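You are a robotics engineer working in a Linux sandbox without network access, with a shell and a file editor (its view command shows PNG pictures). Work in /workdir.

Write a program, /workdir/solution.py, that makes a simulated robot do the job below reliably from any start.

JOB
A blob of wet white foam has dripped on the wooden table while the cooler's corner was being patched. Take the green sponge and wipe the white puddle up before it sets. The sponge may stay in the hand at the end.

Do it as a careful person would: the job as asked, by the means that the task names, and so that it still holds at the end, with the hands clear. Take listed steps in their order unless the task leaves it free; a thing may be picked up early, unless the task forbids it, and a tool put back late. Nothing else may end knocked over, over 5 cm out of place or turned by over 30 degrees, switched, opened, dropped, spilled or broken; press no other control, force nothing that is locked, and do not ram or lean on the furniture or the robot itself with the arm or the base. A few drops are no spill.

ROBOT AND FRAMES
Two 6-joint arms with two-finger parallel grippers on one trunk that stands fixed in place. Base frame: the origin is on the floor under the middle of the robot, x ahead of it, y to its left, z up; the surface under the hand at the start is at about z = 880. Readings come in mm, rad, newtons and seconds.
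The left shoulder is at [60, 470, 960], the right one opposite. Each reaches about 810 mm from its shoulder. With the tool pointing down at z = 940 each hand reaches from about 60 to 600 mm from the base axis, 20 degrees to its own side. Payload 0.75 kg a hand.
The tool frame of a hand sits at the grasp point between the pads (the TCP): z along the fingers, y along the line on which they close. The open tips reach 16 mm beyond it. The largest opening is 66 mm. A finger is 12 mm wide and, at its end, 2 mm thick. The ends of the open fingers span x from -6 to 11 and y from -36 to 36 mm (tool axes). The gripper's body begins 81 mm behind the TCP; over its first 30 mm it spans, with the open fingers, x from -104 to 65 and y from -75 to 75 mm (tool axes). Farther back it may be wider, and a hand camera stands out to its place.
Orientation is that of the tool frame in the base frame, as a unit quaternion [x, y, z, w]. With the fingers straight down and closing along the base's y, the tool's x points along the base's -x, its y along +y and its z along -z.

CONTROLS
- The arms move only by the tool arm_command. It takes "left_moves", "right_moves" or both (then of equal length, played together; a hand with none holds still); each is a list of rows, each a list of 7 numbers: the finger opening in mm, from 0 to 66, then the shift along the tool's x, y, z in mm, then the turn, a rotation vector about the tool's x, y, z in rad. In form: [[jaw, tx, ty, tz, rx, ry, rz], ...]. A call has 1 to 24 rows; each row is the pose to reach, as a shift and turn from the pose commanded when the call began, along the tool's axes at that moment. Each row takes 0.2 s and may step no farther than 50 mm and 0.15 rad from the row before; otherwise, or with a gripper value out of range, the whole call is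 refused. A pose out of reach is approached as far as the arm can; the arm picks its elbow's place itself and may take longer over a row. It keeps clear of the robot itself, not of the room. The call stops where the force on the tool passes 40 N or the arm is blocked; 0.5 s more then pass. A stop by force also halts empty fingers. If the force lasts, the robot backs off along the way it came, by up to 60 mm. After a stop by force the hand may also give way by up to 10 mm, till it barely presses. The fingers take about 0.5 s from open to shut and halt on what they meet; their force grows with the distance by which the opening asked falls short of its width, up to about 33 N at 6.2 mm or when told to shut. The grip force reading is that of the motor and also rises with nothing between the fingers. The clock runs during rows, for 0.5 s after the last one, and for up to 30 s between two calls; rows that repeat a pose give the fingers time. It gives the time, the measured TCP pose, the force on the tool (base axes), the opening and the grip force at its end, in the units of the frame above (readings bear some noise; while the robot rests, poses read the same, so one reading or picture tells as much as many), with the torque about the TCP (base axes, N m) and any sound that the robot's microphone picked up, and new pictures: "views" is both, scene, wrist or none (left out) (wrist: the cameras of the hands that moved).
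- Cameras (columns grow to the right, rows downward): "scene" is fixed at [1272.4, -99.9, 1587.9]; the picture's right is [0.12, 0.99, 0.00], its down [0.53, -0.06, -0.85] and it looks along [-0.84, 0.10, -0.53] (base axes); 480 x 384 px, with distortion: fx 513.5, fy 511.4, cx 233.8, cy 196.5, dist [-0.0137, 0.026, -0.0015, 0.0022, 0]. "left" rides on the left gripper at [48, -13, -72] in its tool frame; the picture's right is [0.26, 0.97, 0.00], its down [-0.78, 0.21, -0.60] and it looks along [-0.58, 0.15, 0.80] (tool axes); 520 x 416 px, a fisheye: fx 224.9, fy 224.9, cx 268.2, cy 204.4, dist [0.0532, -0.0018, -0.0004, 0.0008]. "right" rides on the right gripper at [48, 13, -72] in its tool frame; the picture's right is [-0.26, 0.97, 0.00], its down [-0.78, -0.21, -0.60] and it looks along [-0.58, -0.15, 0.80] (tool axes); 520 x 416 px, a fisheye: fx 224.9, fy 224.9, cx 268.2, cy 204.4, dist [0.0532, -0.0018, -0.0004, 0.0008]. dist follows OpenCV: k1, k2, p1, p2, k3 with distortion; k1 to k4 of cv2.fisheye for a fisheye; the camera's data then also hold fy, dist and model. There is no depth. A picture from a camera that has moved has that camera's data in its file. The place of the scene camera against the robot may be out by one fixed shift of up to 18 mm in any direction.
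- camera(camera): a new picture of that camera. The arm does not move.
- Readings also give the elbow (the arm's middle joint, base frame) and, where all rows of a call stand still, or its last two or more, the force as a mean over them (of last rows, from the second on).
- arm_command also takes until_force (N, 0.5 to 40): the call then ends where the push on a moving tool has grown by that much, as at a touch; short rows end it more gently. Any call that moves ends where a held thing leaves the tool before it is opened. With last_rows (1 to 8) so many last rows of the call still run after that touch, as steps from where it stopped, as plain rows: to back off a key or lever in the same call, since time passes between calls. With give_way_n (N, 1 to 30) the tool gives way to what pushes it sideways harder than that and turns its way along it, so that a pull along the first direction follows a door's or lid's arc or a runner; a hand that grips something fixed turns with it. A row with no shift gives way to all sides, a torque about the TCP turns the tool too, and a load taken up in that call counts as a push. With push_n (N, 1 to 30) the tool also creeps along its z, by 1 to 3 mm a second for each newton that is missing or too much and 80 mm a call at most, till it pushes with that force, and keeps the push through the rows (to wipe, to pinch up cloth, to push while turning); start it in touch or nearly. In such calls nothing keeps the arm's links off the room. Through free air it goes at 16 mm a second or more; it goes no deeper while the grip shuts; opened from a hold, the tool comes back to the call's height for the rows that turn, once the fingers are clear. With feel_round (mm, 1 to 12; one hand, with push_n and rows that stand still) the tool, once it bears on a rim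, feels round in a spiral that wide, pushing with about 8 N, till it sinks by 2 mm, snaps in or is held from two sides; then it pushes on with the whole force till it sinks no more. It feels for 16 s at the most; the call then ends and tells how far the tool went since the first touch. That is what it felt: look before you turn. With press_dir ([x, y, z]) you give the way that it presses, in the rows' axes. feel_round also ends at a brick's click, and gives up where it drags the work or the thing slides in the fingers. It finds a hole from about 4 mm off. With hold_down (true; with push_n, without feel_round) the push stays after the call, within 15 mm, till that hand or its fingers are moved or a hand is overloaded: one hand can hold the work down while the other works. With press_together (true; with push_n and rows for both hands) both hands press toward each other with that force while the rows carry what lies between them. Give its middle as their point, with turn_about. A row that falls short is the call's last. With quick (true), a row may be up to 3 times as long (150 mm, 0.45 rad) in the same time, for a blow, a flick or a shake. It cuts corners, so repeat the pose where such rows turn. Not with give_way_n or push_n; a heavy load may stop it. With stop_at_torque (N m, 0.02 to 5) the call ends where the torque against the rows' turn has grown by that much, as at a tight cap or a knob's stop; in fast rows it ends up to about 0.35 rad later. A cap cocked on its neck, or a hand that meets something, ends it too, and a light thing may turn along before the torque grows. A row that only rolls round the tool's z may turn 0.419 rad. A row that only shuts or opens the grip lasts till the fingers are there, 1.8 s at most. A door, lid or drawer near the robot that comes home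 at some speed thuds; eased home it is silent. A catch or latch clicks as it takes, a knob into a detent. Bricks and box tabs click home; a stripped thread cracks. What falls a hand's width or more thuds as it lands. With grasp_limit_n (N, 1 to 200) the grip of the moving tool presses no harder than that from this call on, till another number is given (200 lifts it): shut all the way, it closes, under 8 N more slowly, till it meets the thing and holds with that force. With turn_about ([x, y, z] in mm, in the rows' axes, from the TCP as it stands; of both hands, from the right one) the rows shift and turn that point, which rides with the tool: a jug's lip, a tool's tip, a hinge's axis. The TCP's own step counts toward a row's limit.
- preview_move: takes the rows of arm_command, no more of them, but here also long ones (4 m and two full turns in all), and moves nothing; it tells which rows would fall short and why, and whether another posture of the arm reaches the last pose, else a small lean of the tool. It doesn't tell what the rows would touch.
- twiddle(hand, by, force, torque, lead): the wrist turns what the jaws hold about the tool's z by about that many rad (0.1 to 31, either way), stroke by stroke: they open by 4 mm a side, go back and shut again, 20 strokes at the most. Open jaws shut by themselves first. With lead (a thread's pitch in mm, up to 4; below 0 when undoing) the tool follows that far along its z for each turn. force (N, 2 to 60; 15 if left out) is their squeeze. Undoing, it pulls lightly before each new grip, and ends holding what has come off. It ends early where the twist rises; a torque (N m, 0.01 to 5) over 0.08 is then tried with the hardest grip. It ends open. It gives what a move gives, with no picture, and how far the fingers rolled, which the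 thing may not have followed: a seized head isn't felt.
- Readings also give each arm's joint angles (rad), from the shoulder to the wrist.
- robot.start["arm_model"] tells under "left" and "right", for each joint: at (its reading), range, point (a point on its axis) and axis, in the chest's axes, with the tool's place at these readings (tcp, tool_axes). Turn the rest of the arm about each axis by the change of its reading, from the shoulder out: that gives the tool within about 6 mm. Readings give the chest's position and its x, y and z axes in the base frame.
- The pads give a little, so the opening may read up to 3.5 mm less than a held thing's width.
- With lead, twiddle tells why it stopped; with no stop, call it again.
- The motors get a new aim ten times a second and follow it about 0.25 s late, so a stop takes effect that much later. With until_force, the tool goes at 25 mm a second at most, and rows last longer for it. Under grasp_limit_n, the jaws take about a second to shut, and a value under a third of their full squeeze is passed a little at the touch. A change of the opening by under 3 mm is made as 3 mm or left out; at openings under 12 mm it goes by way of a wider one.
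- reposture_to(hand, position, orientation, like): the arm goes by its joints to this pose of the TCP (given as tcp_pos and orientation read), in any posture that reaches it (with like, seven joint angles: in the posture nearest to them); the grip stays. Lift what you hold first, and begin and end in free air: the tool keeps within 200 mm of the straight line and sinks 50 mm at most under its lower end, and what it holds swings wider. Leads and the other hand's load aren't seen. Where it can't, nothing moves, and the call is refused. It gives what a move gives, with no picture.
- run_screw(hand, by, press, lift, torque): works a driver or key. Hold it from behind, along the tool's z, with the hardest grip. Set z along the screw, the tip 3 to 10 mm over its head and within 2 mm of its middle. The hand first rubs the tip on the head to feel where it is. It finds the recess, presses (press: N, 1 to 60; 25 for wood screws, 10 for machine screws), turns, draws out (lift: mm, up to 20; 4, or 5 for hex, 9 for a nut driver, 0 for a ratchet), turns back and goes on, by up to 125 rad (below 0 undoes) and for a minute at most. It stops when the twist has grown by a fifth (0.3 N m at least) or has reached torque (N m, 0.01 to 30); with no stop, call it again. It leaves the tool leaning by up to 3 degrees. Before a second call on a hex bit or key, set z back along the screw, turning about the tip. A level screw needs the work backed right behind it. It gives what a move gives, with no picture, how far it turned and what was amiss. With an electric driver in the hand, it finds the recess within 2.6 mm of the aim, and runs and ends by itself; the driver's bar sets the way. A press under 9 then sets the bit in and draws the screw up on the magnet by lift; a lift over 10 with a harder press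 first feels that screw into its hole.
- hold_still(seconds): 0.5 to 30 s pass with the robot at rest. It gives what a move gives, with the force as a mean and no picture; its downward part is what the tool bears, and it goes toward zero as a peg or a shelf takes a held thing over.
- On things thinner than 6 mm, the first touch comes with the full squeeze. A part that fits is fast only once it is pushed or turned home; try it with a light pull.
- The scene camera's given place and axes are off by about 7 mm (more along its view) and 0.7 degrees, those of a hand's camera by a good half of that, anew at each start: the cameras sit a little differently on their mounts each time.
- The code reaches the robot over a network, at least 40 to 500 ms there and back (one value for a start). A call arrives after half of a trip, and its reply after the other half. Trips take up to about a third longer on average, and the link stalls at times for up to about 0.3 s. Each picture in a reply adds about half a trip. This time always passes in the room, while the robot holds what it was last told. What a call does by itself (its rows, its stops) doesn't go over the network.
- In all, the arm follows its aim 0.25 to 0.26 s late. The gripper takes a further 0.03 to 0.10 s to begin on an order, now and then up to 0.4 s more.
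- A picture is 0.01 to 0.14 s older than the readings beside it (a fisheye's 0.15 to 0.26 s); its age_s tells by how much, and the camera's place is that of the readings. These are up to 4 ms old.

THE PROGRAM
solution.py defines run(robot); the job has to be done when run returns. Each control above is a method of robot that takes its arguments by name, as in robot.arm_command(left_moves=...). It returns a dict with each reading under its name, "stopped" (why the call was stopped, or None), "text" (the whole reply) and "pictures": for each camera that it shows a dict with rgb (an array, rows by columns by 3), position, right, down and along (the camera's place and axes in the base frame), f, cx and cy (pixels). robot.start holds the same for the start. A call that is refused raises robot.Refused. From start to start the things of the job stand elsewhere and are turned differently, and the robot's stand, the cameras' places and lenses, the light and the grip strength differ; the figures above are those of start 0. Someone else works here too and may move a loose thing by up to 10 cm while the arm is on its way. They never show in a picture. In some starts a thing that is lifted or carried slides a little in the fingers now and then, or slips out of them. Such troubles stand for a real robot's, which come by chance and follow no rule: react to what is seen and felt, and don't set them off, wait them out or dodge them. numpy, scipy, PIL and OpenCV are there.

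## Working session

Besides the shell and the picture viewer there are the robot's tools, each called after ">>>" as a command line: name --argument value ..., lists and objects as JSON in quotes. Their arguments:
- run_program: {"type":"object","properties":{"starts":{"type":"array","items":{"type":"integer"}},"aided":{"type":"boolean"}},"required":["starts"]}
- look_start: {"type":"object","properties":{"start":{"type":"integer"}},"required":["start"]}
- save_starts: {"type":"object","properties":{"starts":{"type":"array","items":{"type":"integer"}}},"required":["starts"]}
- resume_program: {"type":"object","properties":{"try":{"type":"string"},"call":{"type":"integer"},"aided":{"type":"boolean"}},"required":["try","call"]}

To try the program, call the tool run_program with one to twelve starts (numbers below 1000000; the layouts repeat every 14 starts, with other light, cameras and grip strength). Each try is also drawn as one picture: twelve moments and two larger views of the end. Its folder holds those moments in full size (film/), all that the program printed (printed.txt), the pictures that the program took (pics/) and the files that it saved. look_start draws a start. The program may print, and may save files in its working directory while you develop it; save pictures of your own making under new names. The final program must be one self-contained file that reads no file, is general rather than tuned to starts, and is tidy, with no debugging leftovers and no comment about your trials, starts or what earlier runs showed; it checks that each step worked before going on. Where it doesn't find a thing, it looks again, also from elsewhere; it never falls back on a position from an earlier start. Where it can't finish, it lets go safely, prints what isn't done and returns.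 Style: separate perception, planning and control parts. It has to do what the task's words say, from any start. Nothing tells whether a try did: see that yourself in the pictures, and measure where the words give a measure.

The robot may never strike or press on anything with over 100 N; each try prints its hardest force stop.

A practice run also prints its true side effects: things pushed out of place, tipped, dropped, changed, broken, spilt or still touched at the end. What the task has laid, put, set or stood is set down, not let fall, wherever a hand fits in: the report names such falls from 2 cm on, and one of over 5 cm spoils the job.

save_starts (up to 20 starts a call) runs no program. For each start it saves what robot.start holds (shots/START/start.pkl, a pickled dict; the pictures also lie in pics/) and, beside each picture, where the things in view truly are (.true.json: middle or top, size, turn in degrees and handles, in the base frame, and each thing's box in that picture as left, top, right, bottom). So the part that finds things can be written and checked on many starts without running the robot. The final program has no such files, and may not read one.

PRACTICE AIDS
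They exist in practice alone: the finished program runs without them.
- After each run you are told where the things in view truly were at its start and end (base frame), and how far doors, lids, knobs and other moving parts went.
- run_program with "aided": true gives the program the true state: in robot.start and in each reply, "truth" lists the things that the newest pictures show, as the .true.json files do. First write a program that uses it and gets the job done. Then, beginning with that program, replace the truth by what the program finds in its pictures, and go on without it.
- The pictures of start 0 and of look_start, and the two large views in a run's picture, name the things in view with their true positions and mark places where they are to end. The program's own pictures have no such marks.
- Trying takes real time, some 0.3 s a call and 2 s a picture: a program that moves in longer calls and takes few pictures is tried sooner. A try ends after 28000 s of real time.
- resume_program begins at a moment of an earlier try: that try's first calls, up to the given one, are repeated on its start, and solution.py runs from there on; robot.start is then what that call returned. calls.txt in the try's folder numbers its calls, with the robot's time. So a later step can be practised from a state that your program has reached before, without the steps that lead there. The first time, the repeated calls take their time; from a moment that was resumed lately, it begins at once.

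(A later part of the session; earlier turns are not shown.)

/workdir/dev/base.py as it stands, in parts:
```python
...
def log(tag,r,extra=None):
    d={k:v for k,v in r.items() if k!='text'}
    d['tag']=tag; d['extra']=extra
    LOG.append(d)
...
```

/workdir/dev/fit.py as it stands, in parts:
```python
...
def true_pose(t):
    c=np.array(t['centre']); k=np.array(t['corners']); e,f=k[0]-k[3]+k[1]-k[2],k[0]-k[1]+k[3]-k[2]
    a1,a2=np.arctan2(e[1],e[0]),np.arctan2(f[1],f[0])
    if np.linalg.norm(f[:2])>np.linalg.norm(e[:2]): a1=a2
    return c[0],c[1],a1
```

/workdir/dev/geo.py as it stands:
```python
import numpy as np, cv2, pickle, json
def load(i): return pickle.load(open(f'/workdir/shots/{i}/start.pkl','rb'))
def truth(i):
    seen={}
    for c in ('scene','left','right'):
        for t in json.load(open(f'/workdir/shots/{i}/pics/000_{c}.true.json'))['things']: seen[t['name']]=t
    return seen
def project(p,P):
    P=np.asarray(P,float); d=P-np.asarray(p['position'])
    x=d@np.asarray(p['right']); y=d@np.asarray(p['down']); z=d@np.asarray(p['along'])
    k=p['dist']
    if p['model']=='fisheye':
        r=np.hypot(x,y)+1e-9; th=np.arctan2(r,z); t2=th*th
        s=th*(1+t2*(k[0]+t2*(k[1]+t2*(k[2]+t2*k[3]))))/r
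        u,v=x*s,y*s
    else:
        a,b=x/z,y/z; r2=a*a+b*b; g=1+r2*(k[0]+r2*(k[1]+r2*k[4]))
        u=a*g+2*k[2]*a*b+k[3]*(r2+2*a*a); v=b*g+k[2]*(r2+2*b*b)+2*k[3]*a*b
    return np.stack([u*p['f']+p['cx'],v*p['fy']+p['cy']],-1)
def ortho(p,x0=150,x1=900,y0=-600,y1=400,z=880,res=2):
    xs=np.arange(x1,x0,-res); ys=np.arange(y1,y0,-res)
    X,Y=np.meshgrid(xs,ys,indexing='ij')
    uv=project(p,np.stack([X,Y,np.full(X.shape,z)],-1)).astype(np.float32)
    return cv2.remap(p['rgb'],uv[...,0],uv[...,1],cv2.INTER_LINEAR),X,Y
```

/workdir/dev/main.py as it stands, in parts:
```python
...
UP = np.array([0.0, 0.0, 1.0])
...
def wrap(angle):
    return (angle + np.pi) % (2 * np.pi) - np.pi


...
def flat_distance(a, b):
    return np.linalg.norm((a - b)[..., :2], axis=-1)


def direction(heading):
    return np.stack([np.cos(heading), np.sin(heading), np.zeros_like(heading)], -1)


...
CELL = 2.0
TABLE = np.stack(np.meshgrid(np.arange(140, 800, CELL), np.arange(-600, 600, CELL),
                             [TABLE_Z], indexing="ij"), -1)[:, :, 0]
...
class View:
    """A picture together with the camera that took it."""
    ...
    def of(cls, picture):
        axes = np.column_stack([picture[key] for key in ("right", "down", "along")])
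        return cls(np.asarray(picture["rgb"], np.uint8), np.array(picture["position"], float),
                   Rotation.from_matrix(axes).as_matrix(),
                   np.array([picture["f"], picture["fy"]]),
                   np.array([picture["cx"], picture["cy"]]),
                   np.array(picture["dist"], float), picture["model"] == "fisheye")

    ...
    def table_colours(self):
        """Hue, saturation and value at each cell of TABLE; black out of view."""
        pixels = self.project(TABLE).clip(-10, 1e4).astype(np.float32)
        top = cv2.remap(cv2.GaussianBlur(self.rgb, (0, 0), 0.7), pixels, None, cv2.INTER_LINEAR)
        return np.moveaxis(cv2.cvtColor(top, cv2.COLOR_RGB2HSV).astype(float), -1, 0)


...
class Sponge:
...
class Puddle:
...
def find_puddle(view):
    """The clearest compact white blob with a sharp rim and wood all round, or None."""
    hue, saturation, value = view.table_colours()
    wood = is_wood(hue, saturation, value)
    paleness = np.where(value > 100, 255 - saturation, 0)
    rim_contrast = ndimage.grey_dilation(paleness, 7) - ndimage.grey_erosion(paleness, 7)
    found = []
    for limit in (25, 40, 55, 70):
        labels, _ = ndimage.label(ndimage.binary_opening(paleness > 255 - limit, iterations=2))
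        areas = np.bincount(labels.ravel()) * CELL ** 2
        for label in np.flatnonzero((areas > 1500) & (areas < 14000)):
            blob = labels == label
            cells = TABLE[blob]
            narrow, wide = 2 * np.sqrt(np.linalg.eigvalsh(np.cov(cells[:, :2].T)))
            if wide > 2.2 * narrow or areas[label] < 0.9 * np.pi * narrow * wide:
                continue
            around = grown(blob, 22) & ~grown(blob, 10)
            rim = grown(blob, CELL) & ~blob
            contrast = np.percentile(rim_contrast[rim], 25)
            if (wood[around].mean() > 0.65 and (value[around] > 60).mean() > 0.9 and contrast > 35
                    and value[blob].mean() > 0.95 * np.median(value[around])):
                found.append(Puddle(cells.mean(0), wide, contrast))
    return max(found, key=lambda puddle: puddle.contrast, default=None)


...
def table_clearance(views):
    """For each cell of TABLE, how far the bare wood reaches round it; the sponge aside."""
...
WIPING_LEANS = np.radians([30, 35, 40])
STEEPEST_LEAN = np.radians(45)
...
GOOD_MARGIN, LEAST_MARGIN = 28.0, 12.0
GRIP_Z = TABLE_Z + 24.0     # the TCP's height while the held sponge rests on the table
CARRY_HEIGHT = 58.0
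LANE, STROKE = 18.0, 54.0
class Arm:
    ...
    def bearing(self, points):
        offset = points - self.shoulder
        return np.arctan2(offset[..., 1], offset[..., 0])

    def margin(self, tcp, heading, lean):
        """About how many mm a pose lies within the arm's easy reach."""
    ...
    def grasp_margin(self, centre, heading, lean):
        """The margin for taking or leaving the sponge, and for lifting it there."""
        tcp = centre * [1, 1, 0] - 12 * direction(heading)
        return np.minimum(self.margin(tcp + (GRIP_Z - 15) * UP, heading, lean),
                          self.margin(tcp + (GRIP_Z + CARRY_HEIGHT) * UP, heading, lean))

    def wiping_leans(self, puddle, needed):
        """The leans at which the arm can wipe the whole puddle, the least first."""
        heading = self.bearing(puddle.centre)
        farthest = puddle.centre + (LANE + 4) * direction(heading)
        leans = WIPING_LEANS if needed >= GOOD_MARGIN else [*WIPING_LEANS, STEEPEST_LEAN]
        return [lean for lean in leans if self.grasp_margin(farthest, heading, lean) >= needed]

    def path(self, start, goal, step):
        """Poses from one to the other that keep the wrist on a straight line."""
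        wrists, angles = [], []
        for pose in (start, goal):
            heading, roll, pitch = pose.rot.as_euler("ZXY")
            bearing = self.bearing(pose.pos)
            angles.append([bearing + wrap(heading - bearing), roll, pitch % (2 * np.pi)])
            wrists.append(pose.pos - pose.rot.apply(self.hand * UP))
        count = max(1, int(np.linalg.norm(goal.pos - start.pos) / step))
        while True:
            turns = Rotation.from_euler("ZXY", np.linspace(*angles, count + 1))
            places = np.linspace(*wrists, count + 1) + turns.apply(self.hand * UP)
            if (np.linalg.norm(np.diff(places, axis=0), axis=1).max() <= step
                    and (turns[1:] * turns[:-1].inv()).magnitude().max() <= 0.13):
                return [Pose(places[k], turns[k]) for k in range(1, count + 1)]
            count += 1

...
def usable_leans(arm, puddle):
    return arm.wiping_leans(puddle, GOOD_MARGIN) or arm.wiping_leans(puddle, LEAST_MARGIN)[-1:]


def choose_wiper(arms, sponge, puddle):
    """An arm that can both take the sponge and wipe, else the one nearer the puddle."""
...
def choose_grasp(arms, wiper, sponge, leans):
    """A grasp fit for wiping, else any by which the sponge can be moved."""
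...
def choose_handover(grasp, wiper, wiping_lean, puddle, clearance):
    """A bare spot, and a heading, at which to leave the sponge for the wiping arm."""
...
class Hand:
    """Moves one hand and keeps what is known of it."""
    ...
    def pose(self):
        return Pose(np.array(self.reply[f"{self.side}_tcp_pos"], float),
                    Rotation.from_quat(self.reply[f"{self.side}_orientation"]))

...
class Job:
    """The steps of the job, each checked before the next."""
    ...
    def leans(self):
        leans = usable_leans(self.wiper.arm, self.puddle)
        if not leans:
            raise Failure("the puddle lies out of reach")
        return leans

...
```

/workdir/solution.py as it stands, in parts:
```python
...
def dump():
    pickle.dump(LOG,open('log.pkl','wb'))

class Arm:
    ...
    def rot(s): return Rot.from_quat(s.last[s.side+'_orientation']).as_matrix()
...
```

```bash
cd /workdir/dev && cat > t2.py <<'EOF'
import sys,time; sys.path.insert(0,'/workdir/dev')
from main import *
from geo import load,truth
np.set_printoptions(precision=0,suppress=True)
class Rb: pass
ims=[]
for i in (0,4,6,8,13,27):
    rb=Rb(); rb.start=load(i); job=Job(rb); col=[]
    for v in job.overview:
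        h=np.moveaxis(v.table_colours(),0,-1).astype(np.uint8)
        im=cv2.cvtColor(h,cv2.COLOR_HSV2BGR)[::-1,::-1][:260,170:500].copy(); col.append(im)
    ims.append(np.vstack(col))
cv2.imwrite('/workdir/pics/m.png',np.hstack(ims))
for i in range(40):
    rb=Rb(); rb.start=load(i); job=Job(rb); o=[]
    for v in job.overview:
        p=find_puddle(v)
        if p:
            H=v.table_colours(); m=flat_distance(TABLE,p.centre)<25
            o.append(('B' if p.centre[1]<-100 else 'P')+str(np.array([np.median(H[0][m]),*np.percentile(H[1][m],[10,50,90]),np.median(H[2][m])])))
    print(i,*o)
EOF
python3 t2.py
```

```text
0 P[  6.   3.   5.   7. 226.] P[  0.   0.   0.   1. 255.] B[ 30.  26.  32.  37. 255.]
1 P[  0.   0.   0.   1. 255.] B[ 28.  50.  55.  60. 247.]
2 P[ 20.   3.   4.   6. 230.] B[ 30.   0.   2.   5. 255.]
3 P[  0.   0.   0.   1. 255.] B[ 34.  20.  26.  31. 237.]
4 B[ 30.  14.  24.  32. 254.]
5 P[ 39.   6.   8.   9. 237.] P[  0.   0.   0.   1. 255.]
6 P[ 90.   3.   4.   5. 255.] B[ 30.   1.   5.  15. 255.]
7 P[ 30.  10.  11.  13. 255.] B[ 28.  45.  52.  60. 254.]
8 B[ 27.  29.  38.  45. 242.]
9 B[ 30.   7.  13.  17. 255.]
10 P[  0.   0.   0.   1. 255.]
11 P[ 79.   4.   5.   7. 254.] P[  0.   0.   0.   1. 255.]
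12 P[140.   5.   5.   6. 246.] B[ 30.  15.  22.  30. 255.]
13 B[ 30.   4.  10.  18. 254.]
14 P[  0.   0.   1.   1. 254.] P[  0.   0.   0.   1. 255.] B[  0.   0.   1.   3. 254.]
15 P[ 30.   1.   3.   6. 255.] P[  0.   0.   0.   1. 255.] B[ 34.  16.  20.  24. 253.]
16 P[  0.   0.   0.   1. 255.] B[ 26.  37.  43.  50. 249.]
17 P[  0.   0.   0.   1. 255.] P[109.  12.  13.  14. 252.] B[ 28.  37.  44.  49. 250.]
18 P[ 96.  13.  14.  15. 248.] B[ 28.   0.   1.   7. 255.]
19 P[120.   2.   3.   4. 251.]
20 P[ 24.  19.  20.  22. 247.] P[110.   3.   4.   4. 255.] B[ 30.  24.  30.  37. 225.]
21 B[ 26.  36.  44.  50. 247.]
22 B[ 30.  30.  37.  44. 255.]
23 P[ 13.   8.   9.  11. 236.] P[ 30.   0.   1.   1. 254.] B[ 48.   8.  12.  17. 248.]
24 B[ 30.  26.  36.  43. 254.]
25 P[ 10.   3.   5.   6. 226.] B[ 25.  32.  39.  45. 247.]
26 P[  0.   0.   1.   1. 254.] B[ 31.  33.  39.  46. 205.]
27 B[ 27.  33.  41.  49. 248.]
28 P[ 90.   3.   4.   6. 254.] B[ 30.   7.  14.  20. 255.]
29 P[ 30.   1.   2.   2. 255.] P[  0.   0.   1.   4. 255.]
30 P[ 30.   1.   2.   3. 254.] B[ 23.  41.  49.  57. 245.]
31 P[  0.   0.   0.   1. 255.] P[105.   7.   8.   8. 253.] B[ 26.  40.  47.  55. 229.]
32 B[ 30.  17.  23.  31. 255.]
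33 P[ 23.   3.   4.   5. 255.]
34 P[  0.   0.   0.   1. 255.] B[ 25.  23.  28.  35. 255.]
35 P[ 60.   1.   2.   3. 243.] P[  0.   0.   0.   1. 255.] B[ 26.  30.  37.  44. 244.]
36 P[104.  10.  11.  12. 233.]
37 B[ 18.  36.  40.  45. 251.]
38 P[ 15.   6.   6.   7. 245.] B[ 29.  44.  53.  62. 254.]
39 P[105.   2.   3.   4. 249.] P[ 30.   0.   1.   1. 255.]
```

View /workdir/pics/m.png

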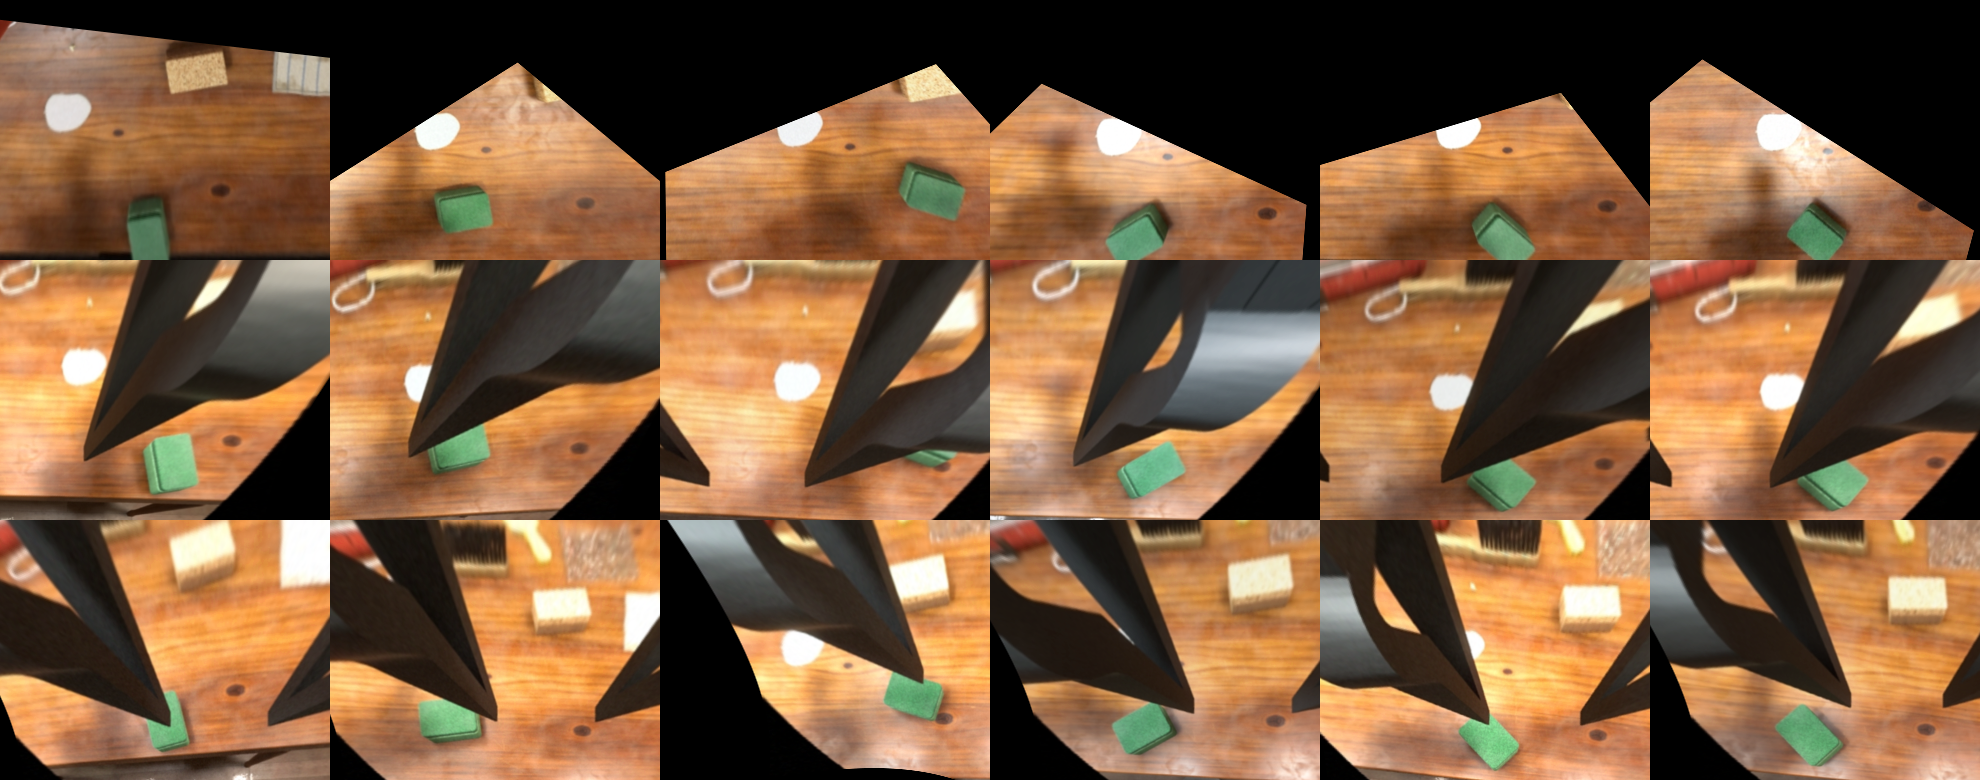

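```bash
cd /workdir/dev && python3 - <<'EOF'
import re
s=open('main.py').read()
s=s.replace('''            if wide > 2.2 * narrow or areas[label] < 0.9 * np.pi * narrow * wide:
                continue
''','''            box = cv2.minAreaRect(cells[:, :2].astype(np.float32))[1]
            boxiness = areas[label] / np.prod(np.add(box, CELL))
            if wide > 2.2 * narrow or areas[label] < 0.9 * np.pi * narrow * wide:
                continue
''').replace("found.append(Puddle(cells.mean(0), wide, contrast))","found.append(Puddle(cells.mean(0), wide, contrast)); DBG.append((cells.mean(0),limit,areas[label],wide/narrow,areas[label]/(np.pi*narrow*wide),boxiness,contrast,np.std(saturation[ndimage.binary_erosion(blob,iterations=3)])))")
s+="\nDBG=[]\n"
open('main_dbg.py','w').write(s)
EOF
cat > t3.py <<'EOF'
import sys,time,glob,json,pickle; sys.path.insert(0,'/workdir/dev')
from main_dbg import *
from geo import load,truth
np.set_printoptions(precision=2,suppress=True,linewidth=150)
for i in range(40):
    d=load(i)
    for c in d['pictures']: find_puddle(View.of(d['pictures'][c]))
for f in glob.glob('/workdir/runs/00[67]*/log.pkl'):
    for r in pickle.load(open(f,'rb')):
        for c,p in r.get('pictures',{}).items(): find_puddle(View.of(p))
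for name,sel in (('P',lambda d:d[0][1]>-100),('B',lambda d:d[0][1]<=-100)):
    A=np.array([d[1:] for d in DBG if sel(d)]); print(name,len(A)); print(np.percentile(A,[0,2,10,50,90,98,100],axis=0))
print([ (d[0][:2].round(),d[1:]) for d in DBG if d[0][1]<=-100 and d[5]<0.85 and d[2]<8000])
EOF
python3 t3.py
```

```text
P 411
[[   25.    1504.       1.07     0.93     0.69    37.       0.36]
 [   25.    2703.2      1.09     0.94     0.72    68.2      0.5 ]
 [   25.    3716.       1.15     0.96     0.76    92.       0.62]
 [   55.    5184.       1.25     0.99     0.79   125.       1.41]
 [   70.    6284.       1.46     0.99     0.81   144.       4.33]
 [   70.   10704.       1.64     0.99     0.9    154.       7.23]
 [   70.   13696.       2.12     0.99     0.94   163.       9.58]]
B 165
[[   25.    4280.       1.42     0.91     0.64    36.       0.83]
 [   25.    4720.       1.54     0.92     0.7     39.28     1.7 ]
 [   40.    5524.8      1.71     0.95     0.79    48.       3.27]
 [   55.    7228.       1.92     0.96     0.89    76.       5.7 ]
 [   70.    9300.8      2.1      0.97     0.92   103.       7.43]
 [   70.   10892.96     2.18     0.97     0.93   115.44    10.44]
 [   70.   12588.       2.2      0.97     0.93   123.      13.57]]
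[(array([ 770., -220.]), (70, np.float64(6816.0), np.float64(2.1816623425405495), np.float64(0.9572895270977639), np.float64(0.8207347610199283), np.float64(42.0), np.float64(4.805806726715054))), (array([ 660., -204.]), (55, np.float64(5208.0), np.float64(2.1654662024904385), np.float64(0.9253828177165393), np.float64(0.8383540211299642), np.float64(48.0), np.float64(4.986415471106785))), (array([ 679., -224.]), (55, np.float64(5024.0), np.float64(2.0768909335821615), np.float64(0.9391219481005139), np.float64(0.8144055874427408), np.float64(39.0), np.float64(4.495297552997127))), (array([ 647., -160.]), (55, np.float64(6312.0), np.float64(2.058854392455497), np.float64(0.9192382367887286), np.float64(0.8465608557983657), np.float64(44.0), np.float64(5.504697718720904))), (array([ 662., -232.]), (55, np.float64(5616.0), np.float64(2.024739283582864), np.float64(0.9329212152856611), np.float64(0.8473695488885504), np.float64(72.0), np.float64(4.750175522530837))), (array([ 647., -271.]), (55, np.float64(5204.0), np.float64(2.0481087520119954), np.float64(0.9427180625627257), np.float64(0.8448051948051948), np.float64(66.5), np.float64(5.528514462950425))), (array([ 723., -275.]), (40, np.float64(7376.0), np.float64(2.1986172012310945), np.float64(0.9538806628835352), np.float64(0.7799321144011786), np.float64(46.0), np.float64(6.337069529342909))), (array([ 700., -237.]), (25, np.float64(5068.0), np.float64(1.9591007994899872), np.float64(0.9182503959609631), np.float64(0.6772500218233449), np.float64(37.0), np.float64(4.280547938686658))), (array([ 701., -239.]), (40, np.float64(6412.0), np.float64(1.7640555658426365), np.float64(0.9469268751582339), np.float64(0.7659643164247535), np.float64(70.0), np.float64(5.544576441147841))), (array([ 701., -240.]), (55, np.float64(7260.0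), np.float64(1.6973304672463463), np.float64(0.9478640107360885), np.float64(0.7738076701800023), np.float64(80.0), np.float64(6.683453401751016))), (array([ 700., -236.]), (25, np.float64(6440.0), np.float64(2.0694642935335095), np.float64(0.9687847938381482), np.float64(0.8484995254710869), np.float64(51.0), np.float64(3.637626835951345))), (array([ 697., -235.]), (40, np.float64(6668.0), np.float64(2.084621339620728), np.float64(0.9582721215675731), np.float64(0.7917137796741959), np.float64(48.0), np.float64(5.746885572859623))), (array([ 700., -236.]), (40, np.float64(7220.0), np.float64(1.9742858861640444), np.float64(0.9660385142903508), np.float64(0.8439181071453371), np.float64(57.75), np.float64(5.525400693699315))), (array([ 702., -236.]), (40, np.float64(6680.0), np.float64(2.041959137459674), np.float64(0.9591138550676724), np.float64(0.7937676249399658), np.float64(42.5), np.float64(4.874007298342628))), (array([ 698., -236.]), (40, np.float64(7256.0), np.float64(1.9602335215581048), np.float64(0.9652357764164042), np.float64(0.8342930416866848), np.float64(64.0), np.float64(5.376812098397977))), (array([ 702., -237.]), (40, np.float64(7344.0), np.float64(1.9645202113086453), np.float64(0.9623798583297931), np.float64(0.8167915938181192), np.float64(59.25), np.float64(5.6625416543986455))), (array([ 708., -274.]), (55, np.float64(6528.0), np.float64(2.17260247666451), np.float64(0.9657481963450925), np.float64(0.7278303539247782), np.float64(48.5), np.float64(3.2749216568435844))), (array([ 708., -274.]), (70, np.float64(7872.0), np.float64(2.0994162934229426), np.float64(0.9698570601723285), np.float64(0.7529130304052198), np.float64(60.0), np.float64(4.559398631166023))), (array([ 644., -210.]), (40, np.float64(4280.0), np.float64(2.1699409021566414), np.float64(0.9380623767270326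), np.float64(0.7911837284331878), np.float64(85.0), np.float64(6.637188011748837)))]
```

```bash
cd /workdir/dev && python3 - <<'EOF'
s=open('main.py').read()
s=s.replace('''            if wide > 2.2 * narrow or areas[label] < 0.9 * np.pi * narrow * wide:
                continue
''','''            box = np.add(cv2.minAreaRect(cells[:, :2].astype(np.float32))[1], CELL)
            if wide > 1.6 * narrow or not 0.92 * np.pi * narrow * wide < areas[label] < 0.86 * box.prod():
                continue
''').replace("(areas > 1500) & (areas < 14000)","(areas > 2000) & (areas < 9500)").replace("contrast > 35","contrast > 50")
s=s.replace("The clearest compact white blob","The clearest rounded white blob")
open('main.py','w').write(s)
EOF
cat > t3.py <<'EOF'
import sys,time,glob,json,pickle; sys.path.insert(0,'/workdir/dev')
from main import *
from geo import load,truth
np.set_printoptions(precision=0,suppress=True,linewidth=150)
PUD={0:(597,105),1:(597,55),2:(547,55),4:(547,55),5:(547,55),9:(547,55),11:(547,55),3:(547,5),6:(547,5),8:(547,5),12:(547,5),13:(547,5),7:(497,105),10:(497,5)}
n=0
for i in range(40):
    d=load(i); any_=False
    for c in d['pictures']:
        p=find_puddle(View.of(d['pictures'][c]))
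        if p:
            any_=True
            if np.linalg.norm(p.centre[:2]-PUD[i%14])>50: print(i,c,p)
    n+=any_
print('found',n)
for f in sorted(glob.glob('/workdir/runs/00[67]*/log.pkl')):
    i=int(f.split('start')[1].split('/')[0]); o=[]
    for r in pickle.load(open(f,'rb')):
        for c,p in r.get('pictures',{}).items():
            p=find_puddle(View.of(p)); o.append('-' if p is None else '%.0f'%np.linalg.norm(p.centre[:2]-PUD[i%14]))
    print(i,*o)
EOF
python3 t3.py
cat > t4.py <<'EOF'
import sys,time,glob,json,pickle; sys.path.insert(0,'/workdir/dev')
from main import *
from geo import load,truth
from fit import true_pose
np.set_printoptions(precision=0,suppress=True,linewidth=150)
PUD={0:(597,105),1:(597,55),2:(547,55),4:(547,55),5:(547,55),9:(547,55),11:(547,55),3:(547,5),6:(547,5),8:(547,5),12:(547,5),13:(547,5),7:(497,105),10:(497,5)}
class Rb: pass
ims=[]
for i in range(int(sys.argv[1]),int(sys.argv[2])):
    rb=Rb(); rb.start=load(i); job=Job(rb); tp=true_pose(truth(i)['sponge'])
    sp=Sponge(np.r_[tp[:2],897],tp[2],np.zeros(2)); pu=Puddle(np.r_[PUD[i%14],880.],46,100)
    w=choose_wiper(job.arms,sp,pu); leans=usable_leans(w,pu); g=choose_grasp(job.arms,w,sp,leans)
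    o='%d wiper %s leans %s grasp %s h%.0f l%.0f m%.0f'%(i,w.side,np.degrees(leans),g.arm.side,np.degrees(wrap(g.heading)),np.degrees(g.lean),g.arm.grasp_margin(sp.centre,g.heading,g.lean))
    cl=table_clearance(job.overview)
    if not (g.arm is w and g.lean in leans):
        t=time.time(); spot,h=choose_handover(g,w,leans[0],pu,cl)
        g2=choose_grasp(job.arms,w,Sponge(spot,h,np.zeros(2)),leans)
        o+=' -> %s h%.0f room %.0f then %s h%.0f l%.0f m%.0f  %.1fs'%(spot[:2],np.degrees(h),cl[int((spot[0]-140)/2),int((spot[1]+600)/2)],g2.arm.side,np.degrees(wrap(g2.heading)),np.degrees(g2.lean),g2.arm.grasp_margin(spot,g2.heading,g2.lean),time.time()-t)
    print(o)
    ims.append(np.clip(cl*2+40*(cl>0),0,255).astype(np.uint8)[::-2,::-2])
cv2.imwrite('/workdir/pics/m.png',np.vstack([np.hstack(ims[k:k+4]) for k in range(0,len(ims)-3,4)]))
EOF
python3 t4.py 0 28
```

```text
12 left Puddle(centre=array([597.,  -2., 880.]), radius=np.float64(50.62237246029249), contrast=np.float64(128.0))
26 left Puddle(centre=array([598.,  -8., 880.]), radius=np.float64(49.51283562039021), contrast=np.float64(141.5))
found 30
22 - - - - - - 26 10 - - 14 22 19 36 - 27 18 37 - - 33
4 - - - 1 5 - 21 5 3 - 9 5 27 48 - 17 10 60 62 - 37
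7 13 - - 19 28 17 39 - - - 23 27 - - - 5 11 29 - - 11
9 - - - 20 26 18 - - - - 16 30 20 27 16 1 9 55 - - 20
2 - - 38 27 26 - - - - - - 27 27 27 29 - - 35 - 28 - - - - - - - - - - - - - - - -
0 wiper left leans [35. 40.] grasp right h11 l20 m103 -> [400. -40.] h100 room 111 then left h-80 l35 m79  0.1s
1 wiper left leans [45.] grasp right h22 l20 m91 -> [440. -70.] h100 room 108 then left h-80 l45 m61  0.1s
2 wiper left leans [30. 35. 40.] grasp right h21 l20 m89 -> [390. -20.] h90 room 118 then left h-90 l30 m74  0.0s
3 wiper left leans [40.] grasp right h56 l20 m81 -> [400. -70.] h100 room 114 then left h-80 l40 m72  0.0s
4 wiper left leans [30. 35. 40.] grasp left h-80 l30 m97
5 wiper left leans [30. 35. 40.] grasp right h-1 l20 m44 -> [390. -40.] h100 room 112 then left h-80 l30 m70  0.1s
6 wiper left leans [40.] grasp right h72 l20 m112 -> [390. -50.] h90 room 120 then left h-90 l40 m80  0.0s
7 wiper left leans [30. 35.] grasp left h-130 l30 m72
8 wiper left leans [40.] grasp right h121 l20 m74 -> [360.  40.] h70 room 101 then left h-110 l40 m99  0.0s
9 wiper left leans [30. 35. 40.] grasp left h-76 l30 m86
10 wiper right leans [35. 40.] grasp right h-25 l35 m95
11 wiper left leans [30. 35. 40.] grasp right h94 l30 m30 -> [400. -20.] h100 room 126 then left h-80 l30 m79  0.1s
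12 wiper left leans [40.] grasp right h69 l20 m95 -> [370.  40.] h70 room 94 then left h-110 l40 m97  0.0s
13 wiper left leans [40.] grasp right h50 l20 m89 -> [390. -50.] h90 room 117 then left h-90 l40 m80  0.1s
14 wiper left leans [35. 40.] grasp right h11 l20 m103 -> [ 400. -100.] h120 room 89 then left h-60 l35 m44  0.0s
15 wiper left leans [45.] grasp right h22 l20 m91 -> [440. -70.] h100 room 113 then left h-80 l45 m61  0.1s
16 wiper left leans [30. 35. 40.] grasp right h21 l20 m89 -> [380. -20.] h90 room 124 then left h-90 l30 m80  0.1s
17 wiper left leans [40.] grasp right h56 l20 m81 -> [380.   0.] h70 room 120 then left h-110 l40 m82  0.1s
18 wiper left leans [30. 35. 40.] grasp left h-80 l30 m96
19 wiper left leans [30. 35. 40.] grasp right h-1 l20 m44 -> [380. -20.] h90 room 118 then left h-90 l30 m81  0.1s
20 wiper left leans [40.] grasp right h73 l20 m112 -> [390. -50.] h90 room 127 then left h-90 l40 m80  0.1s
21 wiper left leans [30. 35.] grasp left h-130 l30 m73
22 wiper left leans [40.] grasp right h121 l20 m74 -> [390. -30.] h90 room 115 then left h-90 l40 m91  0.1s
23 wiper left leans [30. 35. 40.] grasp left h-76 l30 m86
24 wiper right leans [35. 40.] grasp right h-25 l35 m95
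25 wiper left leans [30. 35. 40.] grasp right h94 l30 m30 -> [400. -20.] h100 room 121 then left h-80 l30 m79  0.1s
26 wiper left leans [40.] grasp right h69 l20 m95 -> [390. -50.] h90 room 120 then left h-90 l40 m80  0.1s
27 wiper left leans [40.] grasp right h50 l20 m88 -> [370.  20.] h60 room 101 then left h-120 l40 m80  0.0s
```

View /workdir/pics/m.png

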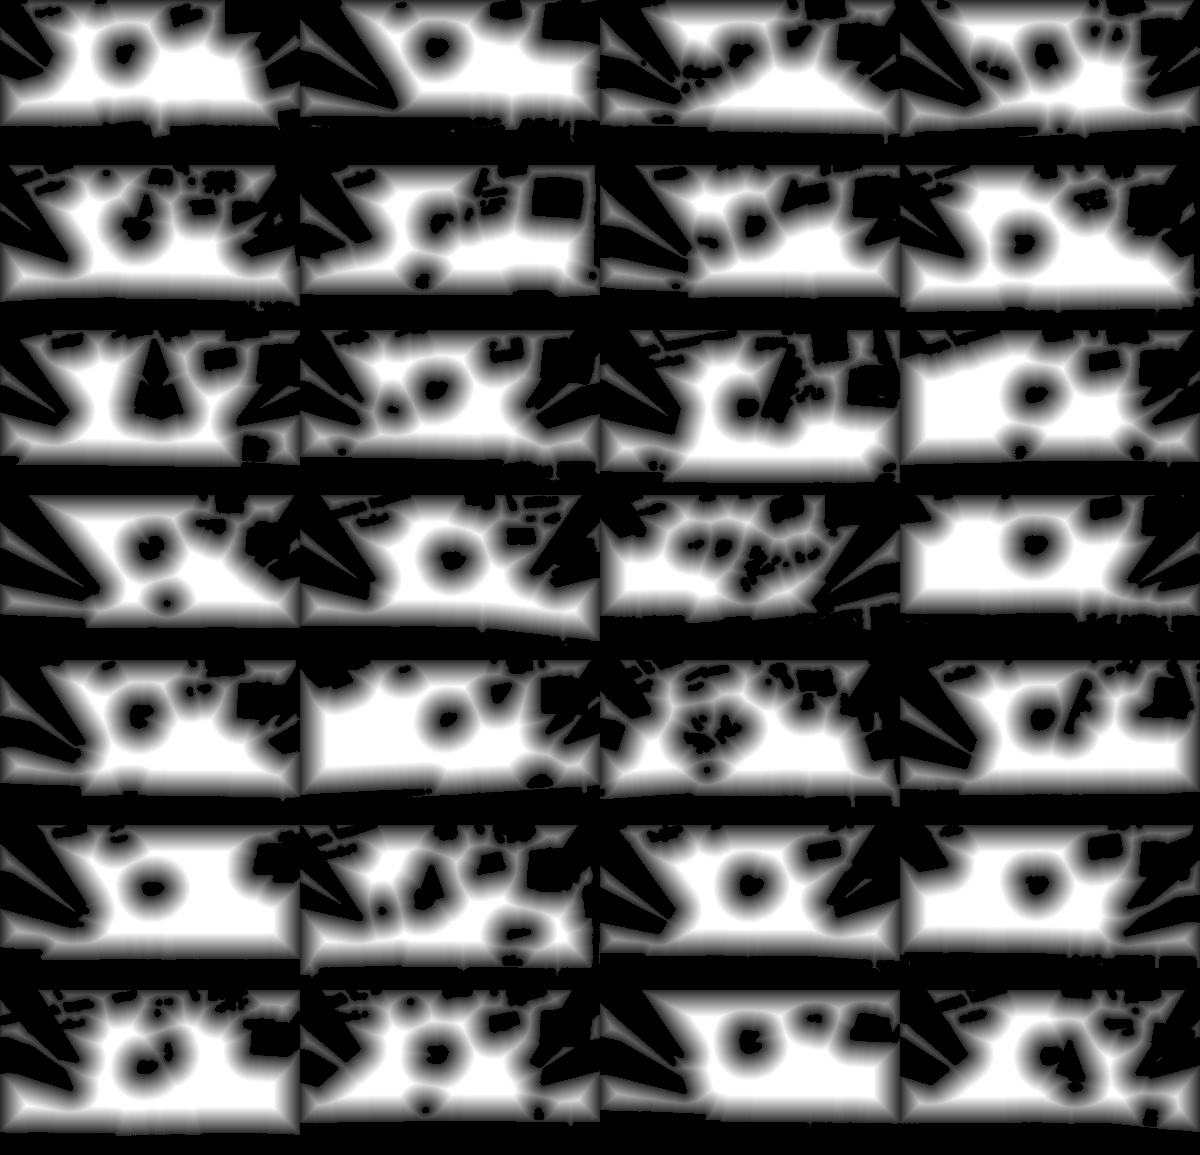

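```bash
cd /workdir/dev && python3 - <<'EOF'
s=open('main.py').read()
old=s[s.index("    def wiping_leans(self, puddle, needed):"):s.index("    def path(self, start, goal, step):")]
new='''    def wiping_leans(self, puddle, needed):
        """The leans at which the arm can wipe the whole puddle, the least first."""
        heading = self.bearing(puddle.centre)
        tcps = (puddle.centre * [1, 1, 0] + np.outer([LANE - 8, -10], direction(heading))
                + np.outer([GRIP_Z - 15, GRIP_Z + CARRY_HEIGHT], UP))
        leans = WIPING_LEANS if needed >= GOOD_MARGIN else [*WIPING_LEANS, STEEPEST_LEAN]
        return [lean for lean in leans if self.margin(tcps, heading, lean).min() >= needed]

'''
s=s.replace(old,new)
open('main.py','w').write(s)
EOF
python3 t4.py 0 14
cat > hook.py <<'EOF'


# ---- development hook
import pickle as _pk, inspect as _ins, traceback as _tb
_LOG=[]; _TXT=[]
np.set_printoptions(precision=1,suppress=True,linewidth=200)
def _note(*a): _TXT.append(' '.join(str(x) for x in a))
_follow=Hand.follow
def _f(self,poses,look=False):
    ok=_follow(self,poses,look); r=self.reply; s=self.side
    tag='/'.join(f.function for f in _ins.stack(0)[1:6][::-1] if f.function not in('move','try_move','run','_run','do','<module>','_st') )
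    _LOG.append(dict({k:v for k,v in r.items() if k!='text'},tag=tag,side=s,aim=(poses[-1].pos,poses[-1].rot.as_quat()),eyes=list(self.eyes)))
    t=[x for x in r.get('truth',[]) if x['name']=='sponge']
    _note(len(_LOG),'%.1f'%r['time_s'],s[0],tag,'aim',poses[-1].pos,'err',self.pose.pos-poses[-1].pos,'rot',np.degrees((self.pose.rot*poses[-1].rot.inv()).as_rotvec()),'F',np.array(r[s+'_wrist_force']),'jaw',r[s+'_opening'],r[s+'_grip_force'],'' if ok else 'STOP %s'%r['stopped'],('T %s %s'%(t[0]['centre'],t[0]['top_z'])) if t else '')
    return ok
Hand.follow=_f
_ss=Hand.sight_sponge
def _s(self,guess=None):
    x=_ss(self,guess); _note('     sponge',None if x is None else (x.centre,'%.1f'%np.degrees(x.yaw),np.degrees(x.tilt),'%.2f'%x.misfit),'eyes',len(self.eyes)); return x
Hand.sight_sponge=_s
_steer=Job.steer
def _st(self,*a,**k):
    x=_steer(self,*a,**k); _note('     offset',x[0],'twist %.1f'%np.degrees(x[1])); return x
Job.steer=_st
_is=intersect_sightings
def intersect_sightings(s):
    x=_is(s); _note('     puddle',[k[2] for k in s],'->',x[0],np.degrees(x[1])); return x
_fl=find_leftovers
def find_leftovers(v,p):
    x=_fl(v,p); _note('     leftovers',len(x)*4,x.mean(0) if len(x) else '')
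    ims=[cv2.cvtColor(np.moveaxis(w.table_colours(),0,-1).astype(np.uint8),cv2.COLOR_HSV2BGR) for w in v]
    i,j=int((p.centre[0]-140)/2),int((p.centre[1]+600)/2)
    for im in ims:
        cv2.circle(im,(j,i),int(p.radius/2+15),(255,0,0),1)
    for c in x: ims[-1][int((c[0]-140)/2),int((c[1]+600)/2)]=(255,0,255)
    cv2.imwrite('left_%03d.png'%len(_LOG),np.hstack([im[max(i-60,0):i+60,j-60:j+60][::-1,::-1] for im in ims]))
    return x
_run=run
def run(robot):
    try: _run(robot)
    except Exception: _note(_tb.format_exc()); raise
    finally:
        _pk.dump(_LOG,open('log.pkl','wb')); open('trace.txt','w').write('\n'.join(_TXT)+'\n')
        print('calls',len(_LOG),'t',_LOG[-1]['time_s'] if _LOG else 0)
EOF
cat main.py hook.py > ../solution.py
```

```text
0 wiper left leans [30. 35. 40.] grasp right h11 l20 m103 -> [400. -40.] h100 room 111 then left h-80 l30 m64  0.1s
1 wiper left leans [40.] grasp right h22 l20 m91 -> [430. -30.] h90 room 98 then left h-90 l40 m67  0.1s
2 wiper left leans [30. 35. 40.] grasp right h21 l20 m89 -> [390. -20.] h90 room 118 then left h-90 l30 m74  0.0s
3 wiper left leans [35. 40.] grasp right h56 l20 m81 -> [400. -60.] h110 room 112 then left h-70 l35 m73  0.0s
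4 wiper left leans [30. 35. 40.] grasp left h-80 l30 m97
5 wiper left leans [30. 35. 40.] grasp right h-1 l20 m44 -> [390. -40.] h100 room 112 then left h-80 l30 m70  0.1s
6 wiper right leans [40.] grasp right h72 l40 m90
7 wiper left leans [30. 35.] grasp left h-130 l30 m72
8 wiper left leans [35. 40.] grasp left h-59 l35 m51
9 wiper left leans [30. 35. 40.] grasp left h-76 l30 m86
10 wiper right leans [30. 35. 40.] grasp right h-25 l30 m98
11 wiper left leans [30. 35. 40.] grasp right h94 l30 m30 -> [400. -20.] h100 room 126 then left h-80 l30 m79  0.1s
12 wiper right leans [40.] grasp right h69 l40 m75
13 wiper left leans [35. 40.] grasp right h50 l20 m89 -> [390. -50.] h100 room 117 then left h-80 l35 m78  0.1s
```

>>> run_program --starts '[4,0]' --aided true

```text
start 4: the program ran to its end; ended at 116 s after 69 calls; force stops 0; side effects: sponge was laid on the spill, not wiped over it; picture: runs/009_start4/film.png
truly, at the start (base frame, mm): sponge middle [401.0, 6.0, 896.0]; sanding block middle [650.0, -200.0, 895.0], turned -80.0 degrees
truly, at the end (base frame, mm): sponge middle [401.0, 6.0, 896.0]; cotton rag middle [661.0, -450.0, 881.0], its own corners [[590.0, -350.0, 881.0], [577.0, -537.0, 882.0], [727.0, -542.0, 888.0], [737.0, -360.0, 883.0]], 95% lying open; hanging loop middle [734.0, 187.0, 883.0]; cooler latch middle [705.0, 362.0, 944.0], turned to -0.0 degrees (shut 0.0, open 90.0)
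truly, parts that move: cooler latch turns from 0 (shut) to 90 (open) degrees: -0 at the start, -0 to -0 on the way, -0 at the end
Trying again: the puddle is not where it seemed to be.
Trying again: the puddle is not where it seemed to be.
Trying again: the puddle is not where it seemed to be.
Trying again: the puddle is not where it seemed to be.
Trying again: the puddle is not where it seemed to be.
Trying again: the puddle is not where it seemed to be.
Trying again: the puddle is not where it seemed to be.
Trying again: the puddle is not where it seemed to be.
Trying again: the puddle is not where it seemed to be.
Trying again: the puddle is not where it seemed to be.
Trying again: the puddle is not where it seemed to be.
Trying again: the puddle is not where it seemed to be.
Trying again: the puddle is not where it seemed to be.
Trying again: the puddle is not where it seemed to be.
Trying again: the puddle is not where it seemed to be.
Trying again: the puddle is not where it seemed to be.
Not done: the puddle is not known to be wiped up, because too many setbacks.
calls 52 t 116.4

start 0: the program ran to its end; ended at 95 s after 51 calls; force stops 0; side effects: none; picture: runs/009_start0/film.png
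truly, at the start (base frame, mm): sponge middle [389.0, -62.0, 896.0]; sanding block middle [700.0, -150.0, 895.0], turned -80.0 degrees; crumb of old foam middle [725.0, 90.0, 883.0], turned 30.0 degrees
truly, at the end (base frame, mm): sponge middle [655.0, 221.0, 971.0]; hanging loop middle [784.0, 237.0, 883.0]; crumb of old foam middle [725.0, 90.0, 883.0], turned 30.0 degrees; cooler latch middle [754.0, 412.0, 944.0], turned to -0.0 degrees (shut 0.0, open 90.0); bench brush middle [808.0, 85.0, 903.0], turned -86.0 degrees; drain end carrying handle middle [1016.0, 177.0, 942.0], turned to -0.0 degrees (shut 0.0, open 168.0); cooler lid middle [933.0, 465.0, 895.0], turned to -0.0 degrees (shut 0.0, open 100.0); steel-belted cooler middle [931.0, 465.0, 1052.0], turned -74.0 degrees; sanding block middle [700.0, -150.0, 895.0], turned -80.0 degrees
truly, parts that move: cooler latch turns from 0 (shut) to 90 (open) degrees: -0 at the start, -0 to -0 on the way, -0 at the end; drain end carrying handle turns from 0 (shut) to 168 (open) degrees: -0 at the start, -0 to -0 on the way, -0 at the end; cooler lid turns from 0 (shut) to 100 (open) degrees: -0 at the start, -0 to -0 on the way, -0 at the end
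The puddle is wiped up; the sponge is still in the hand.
calls 51 t 95.0
```

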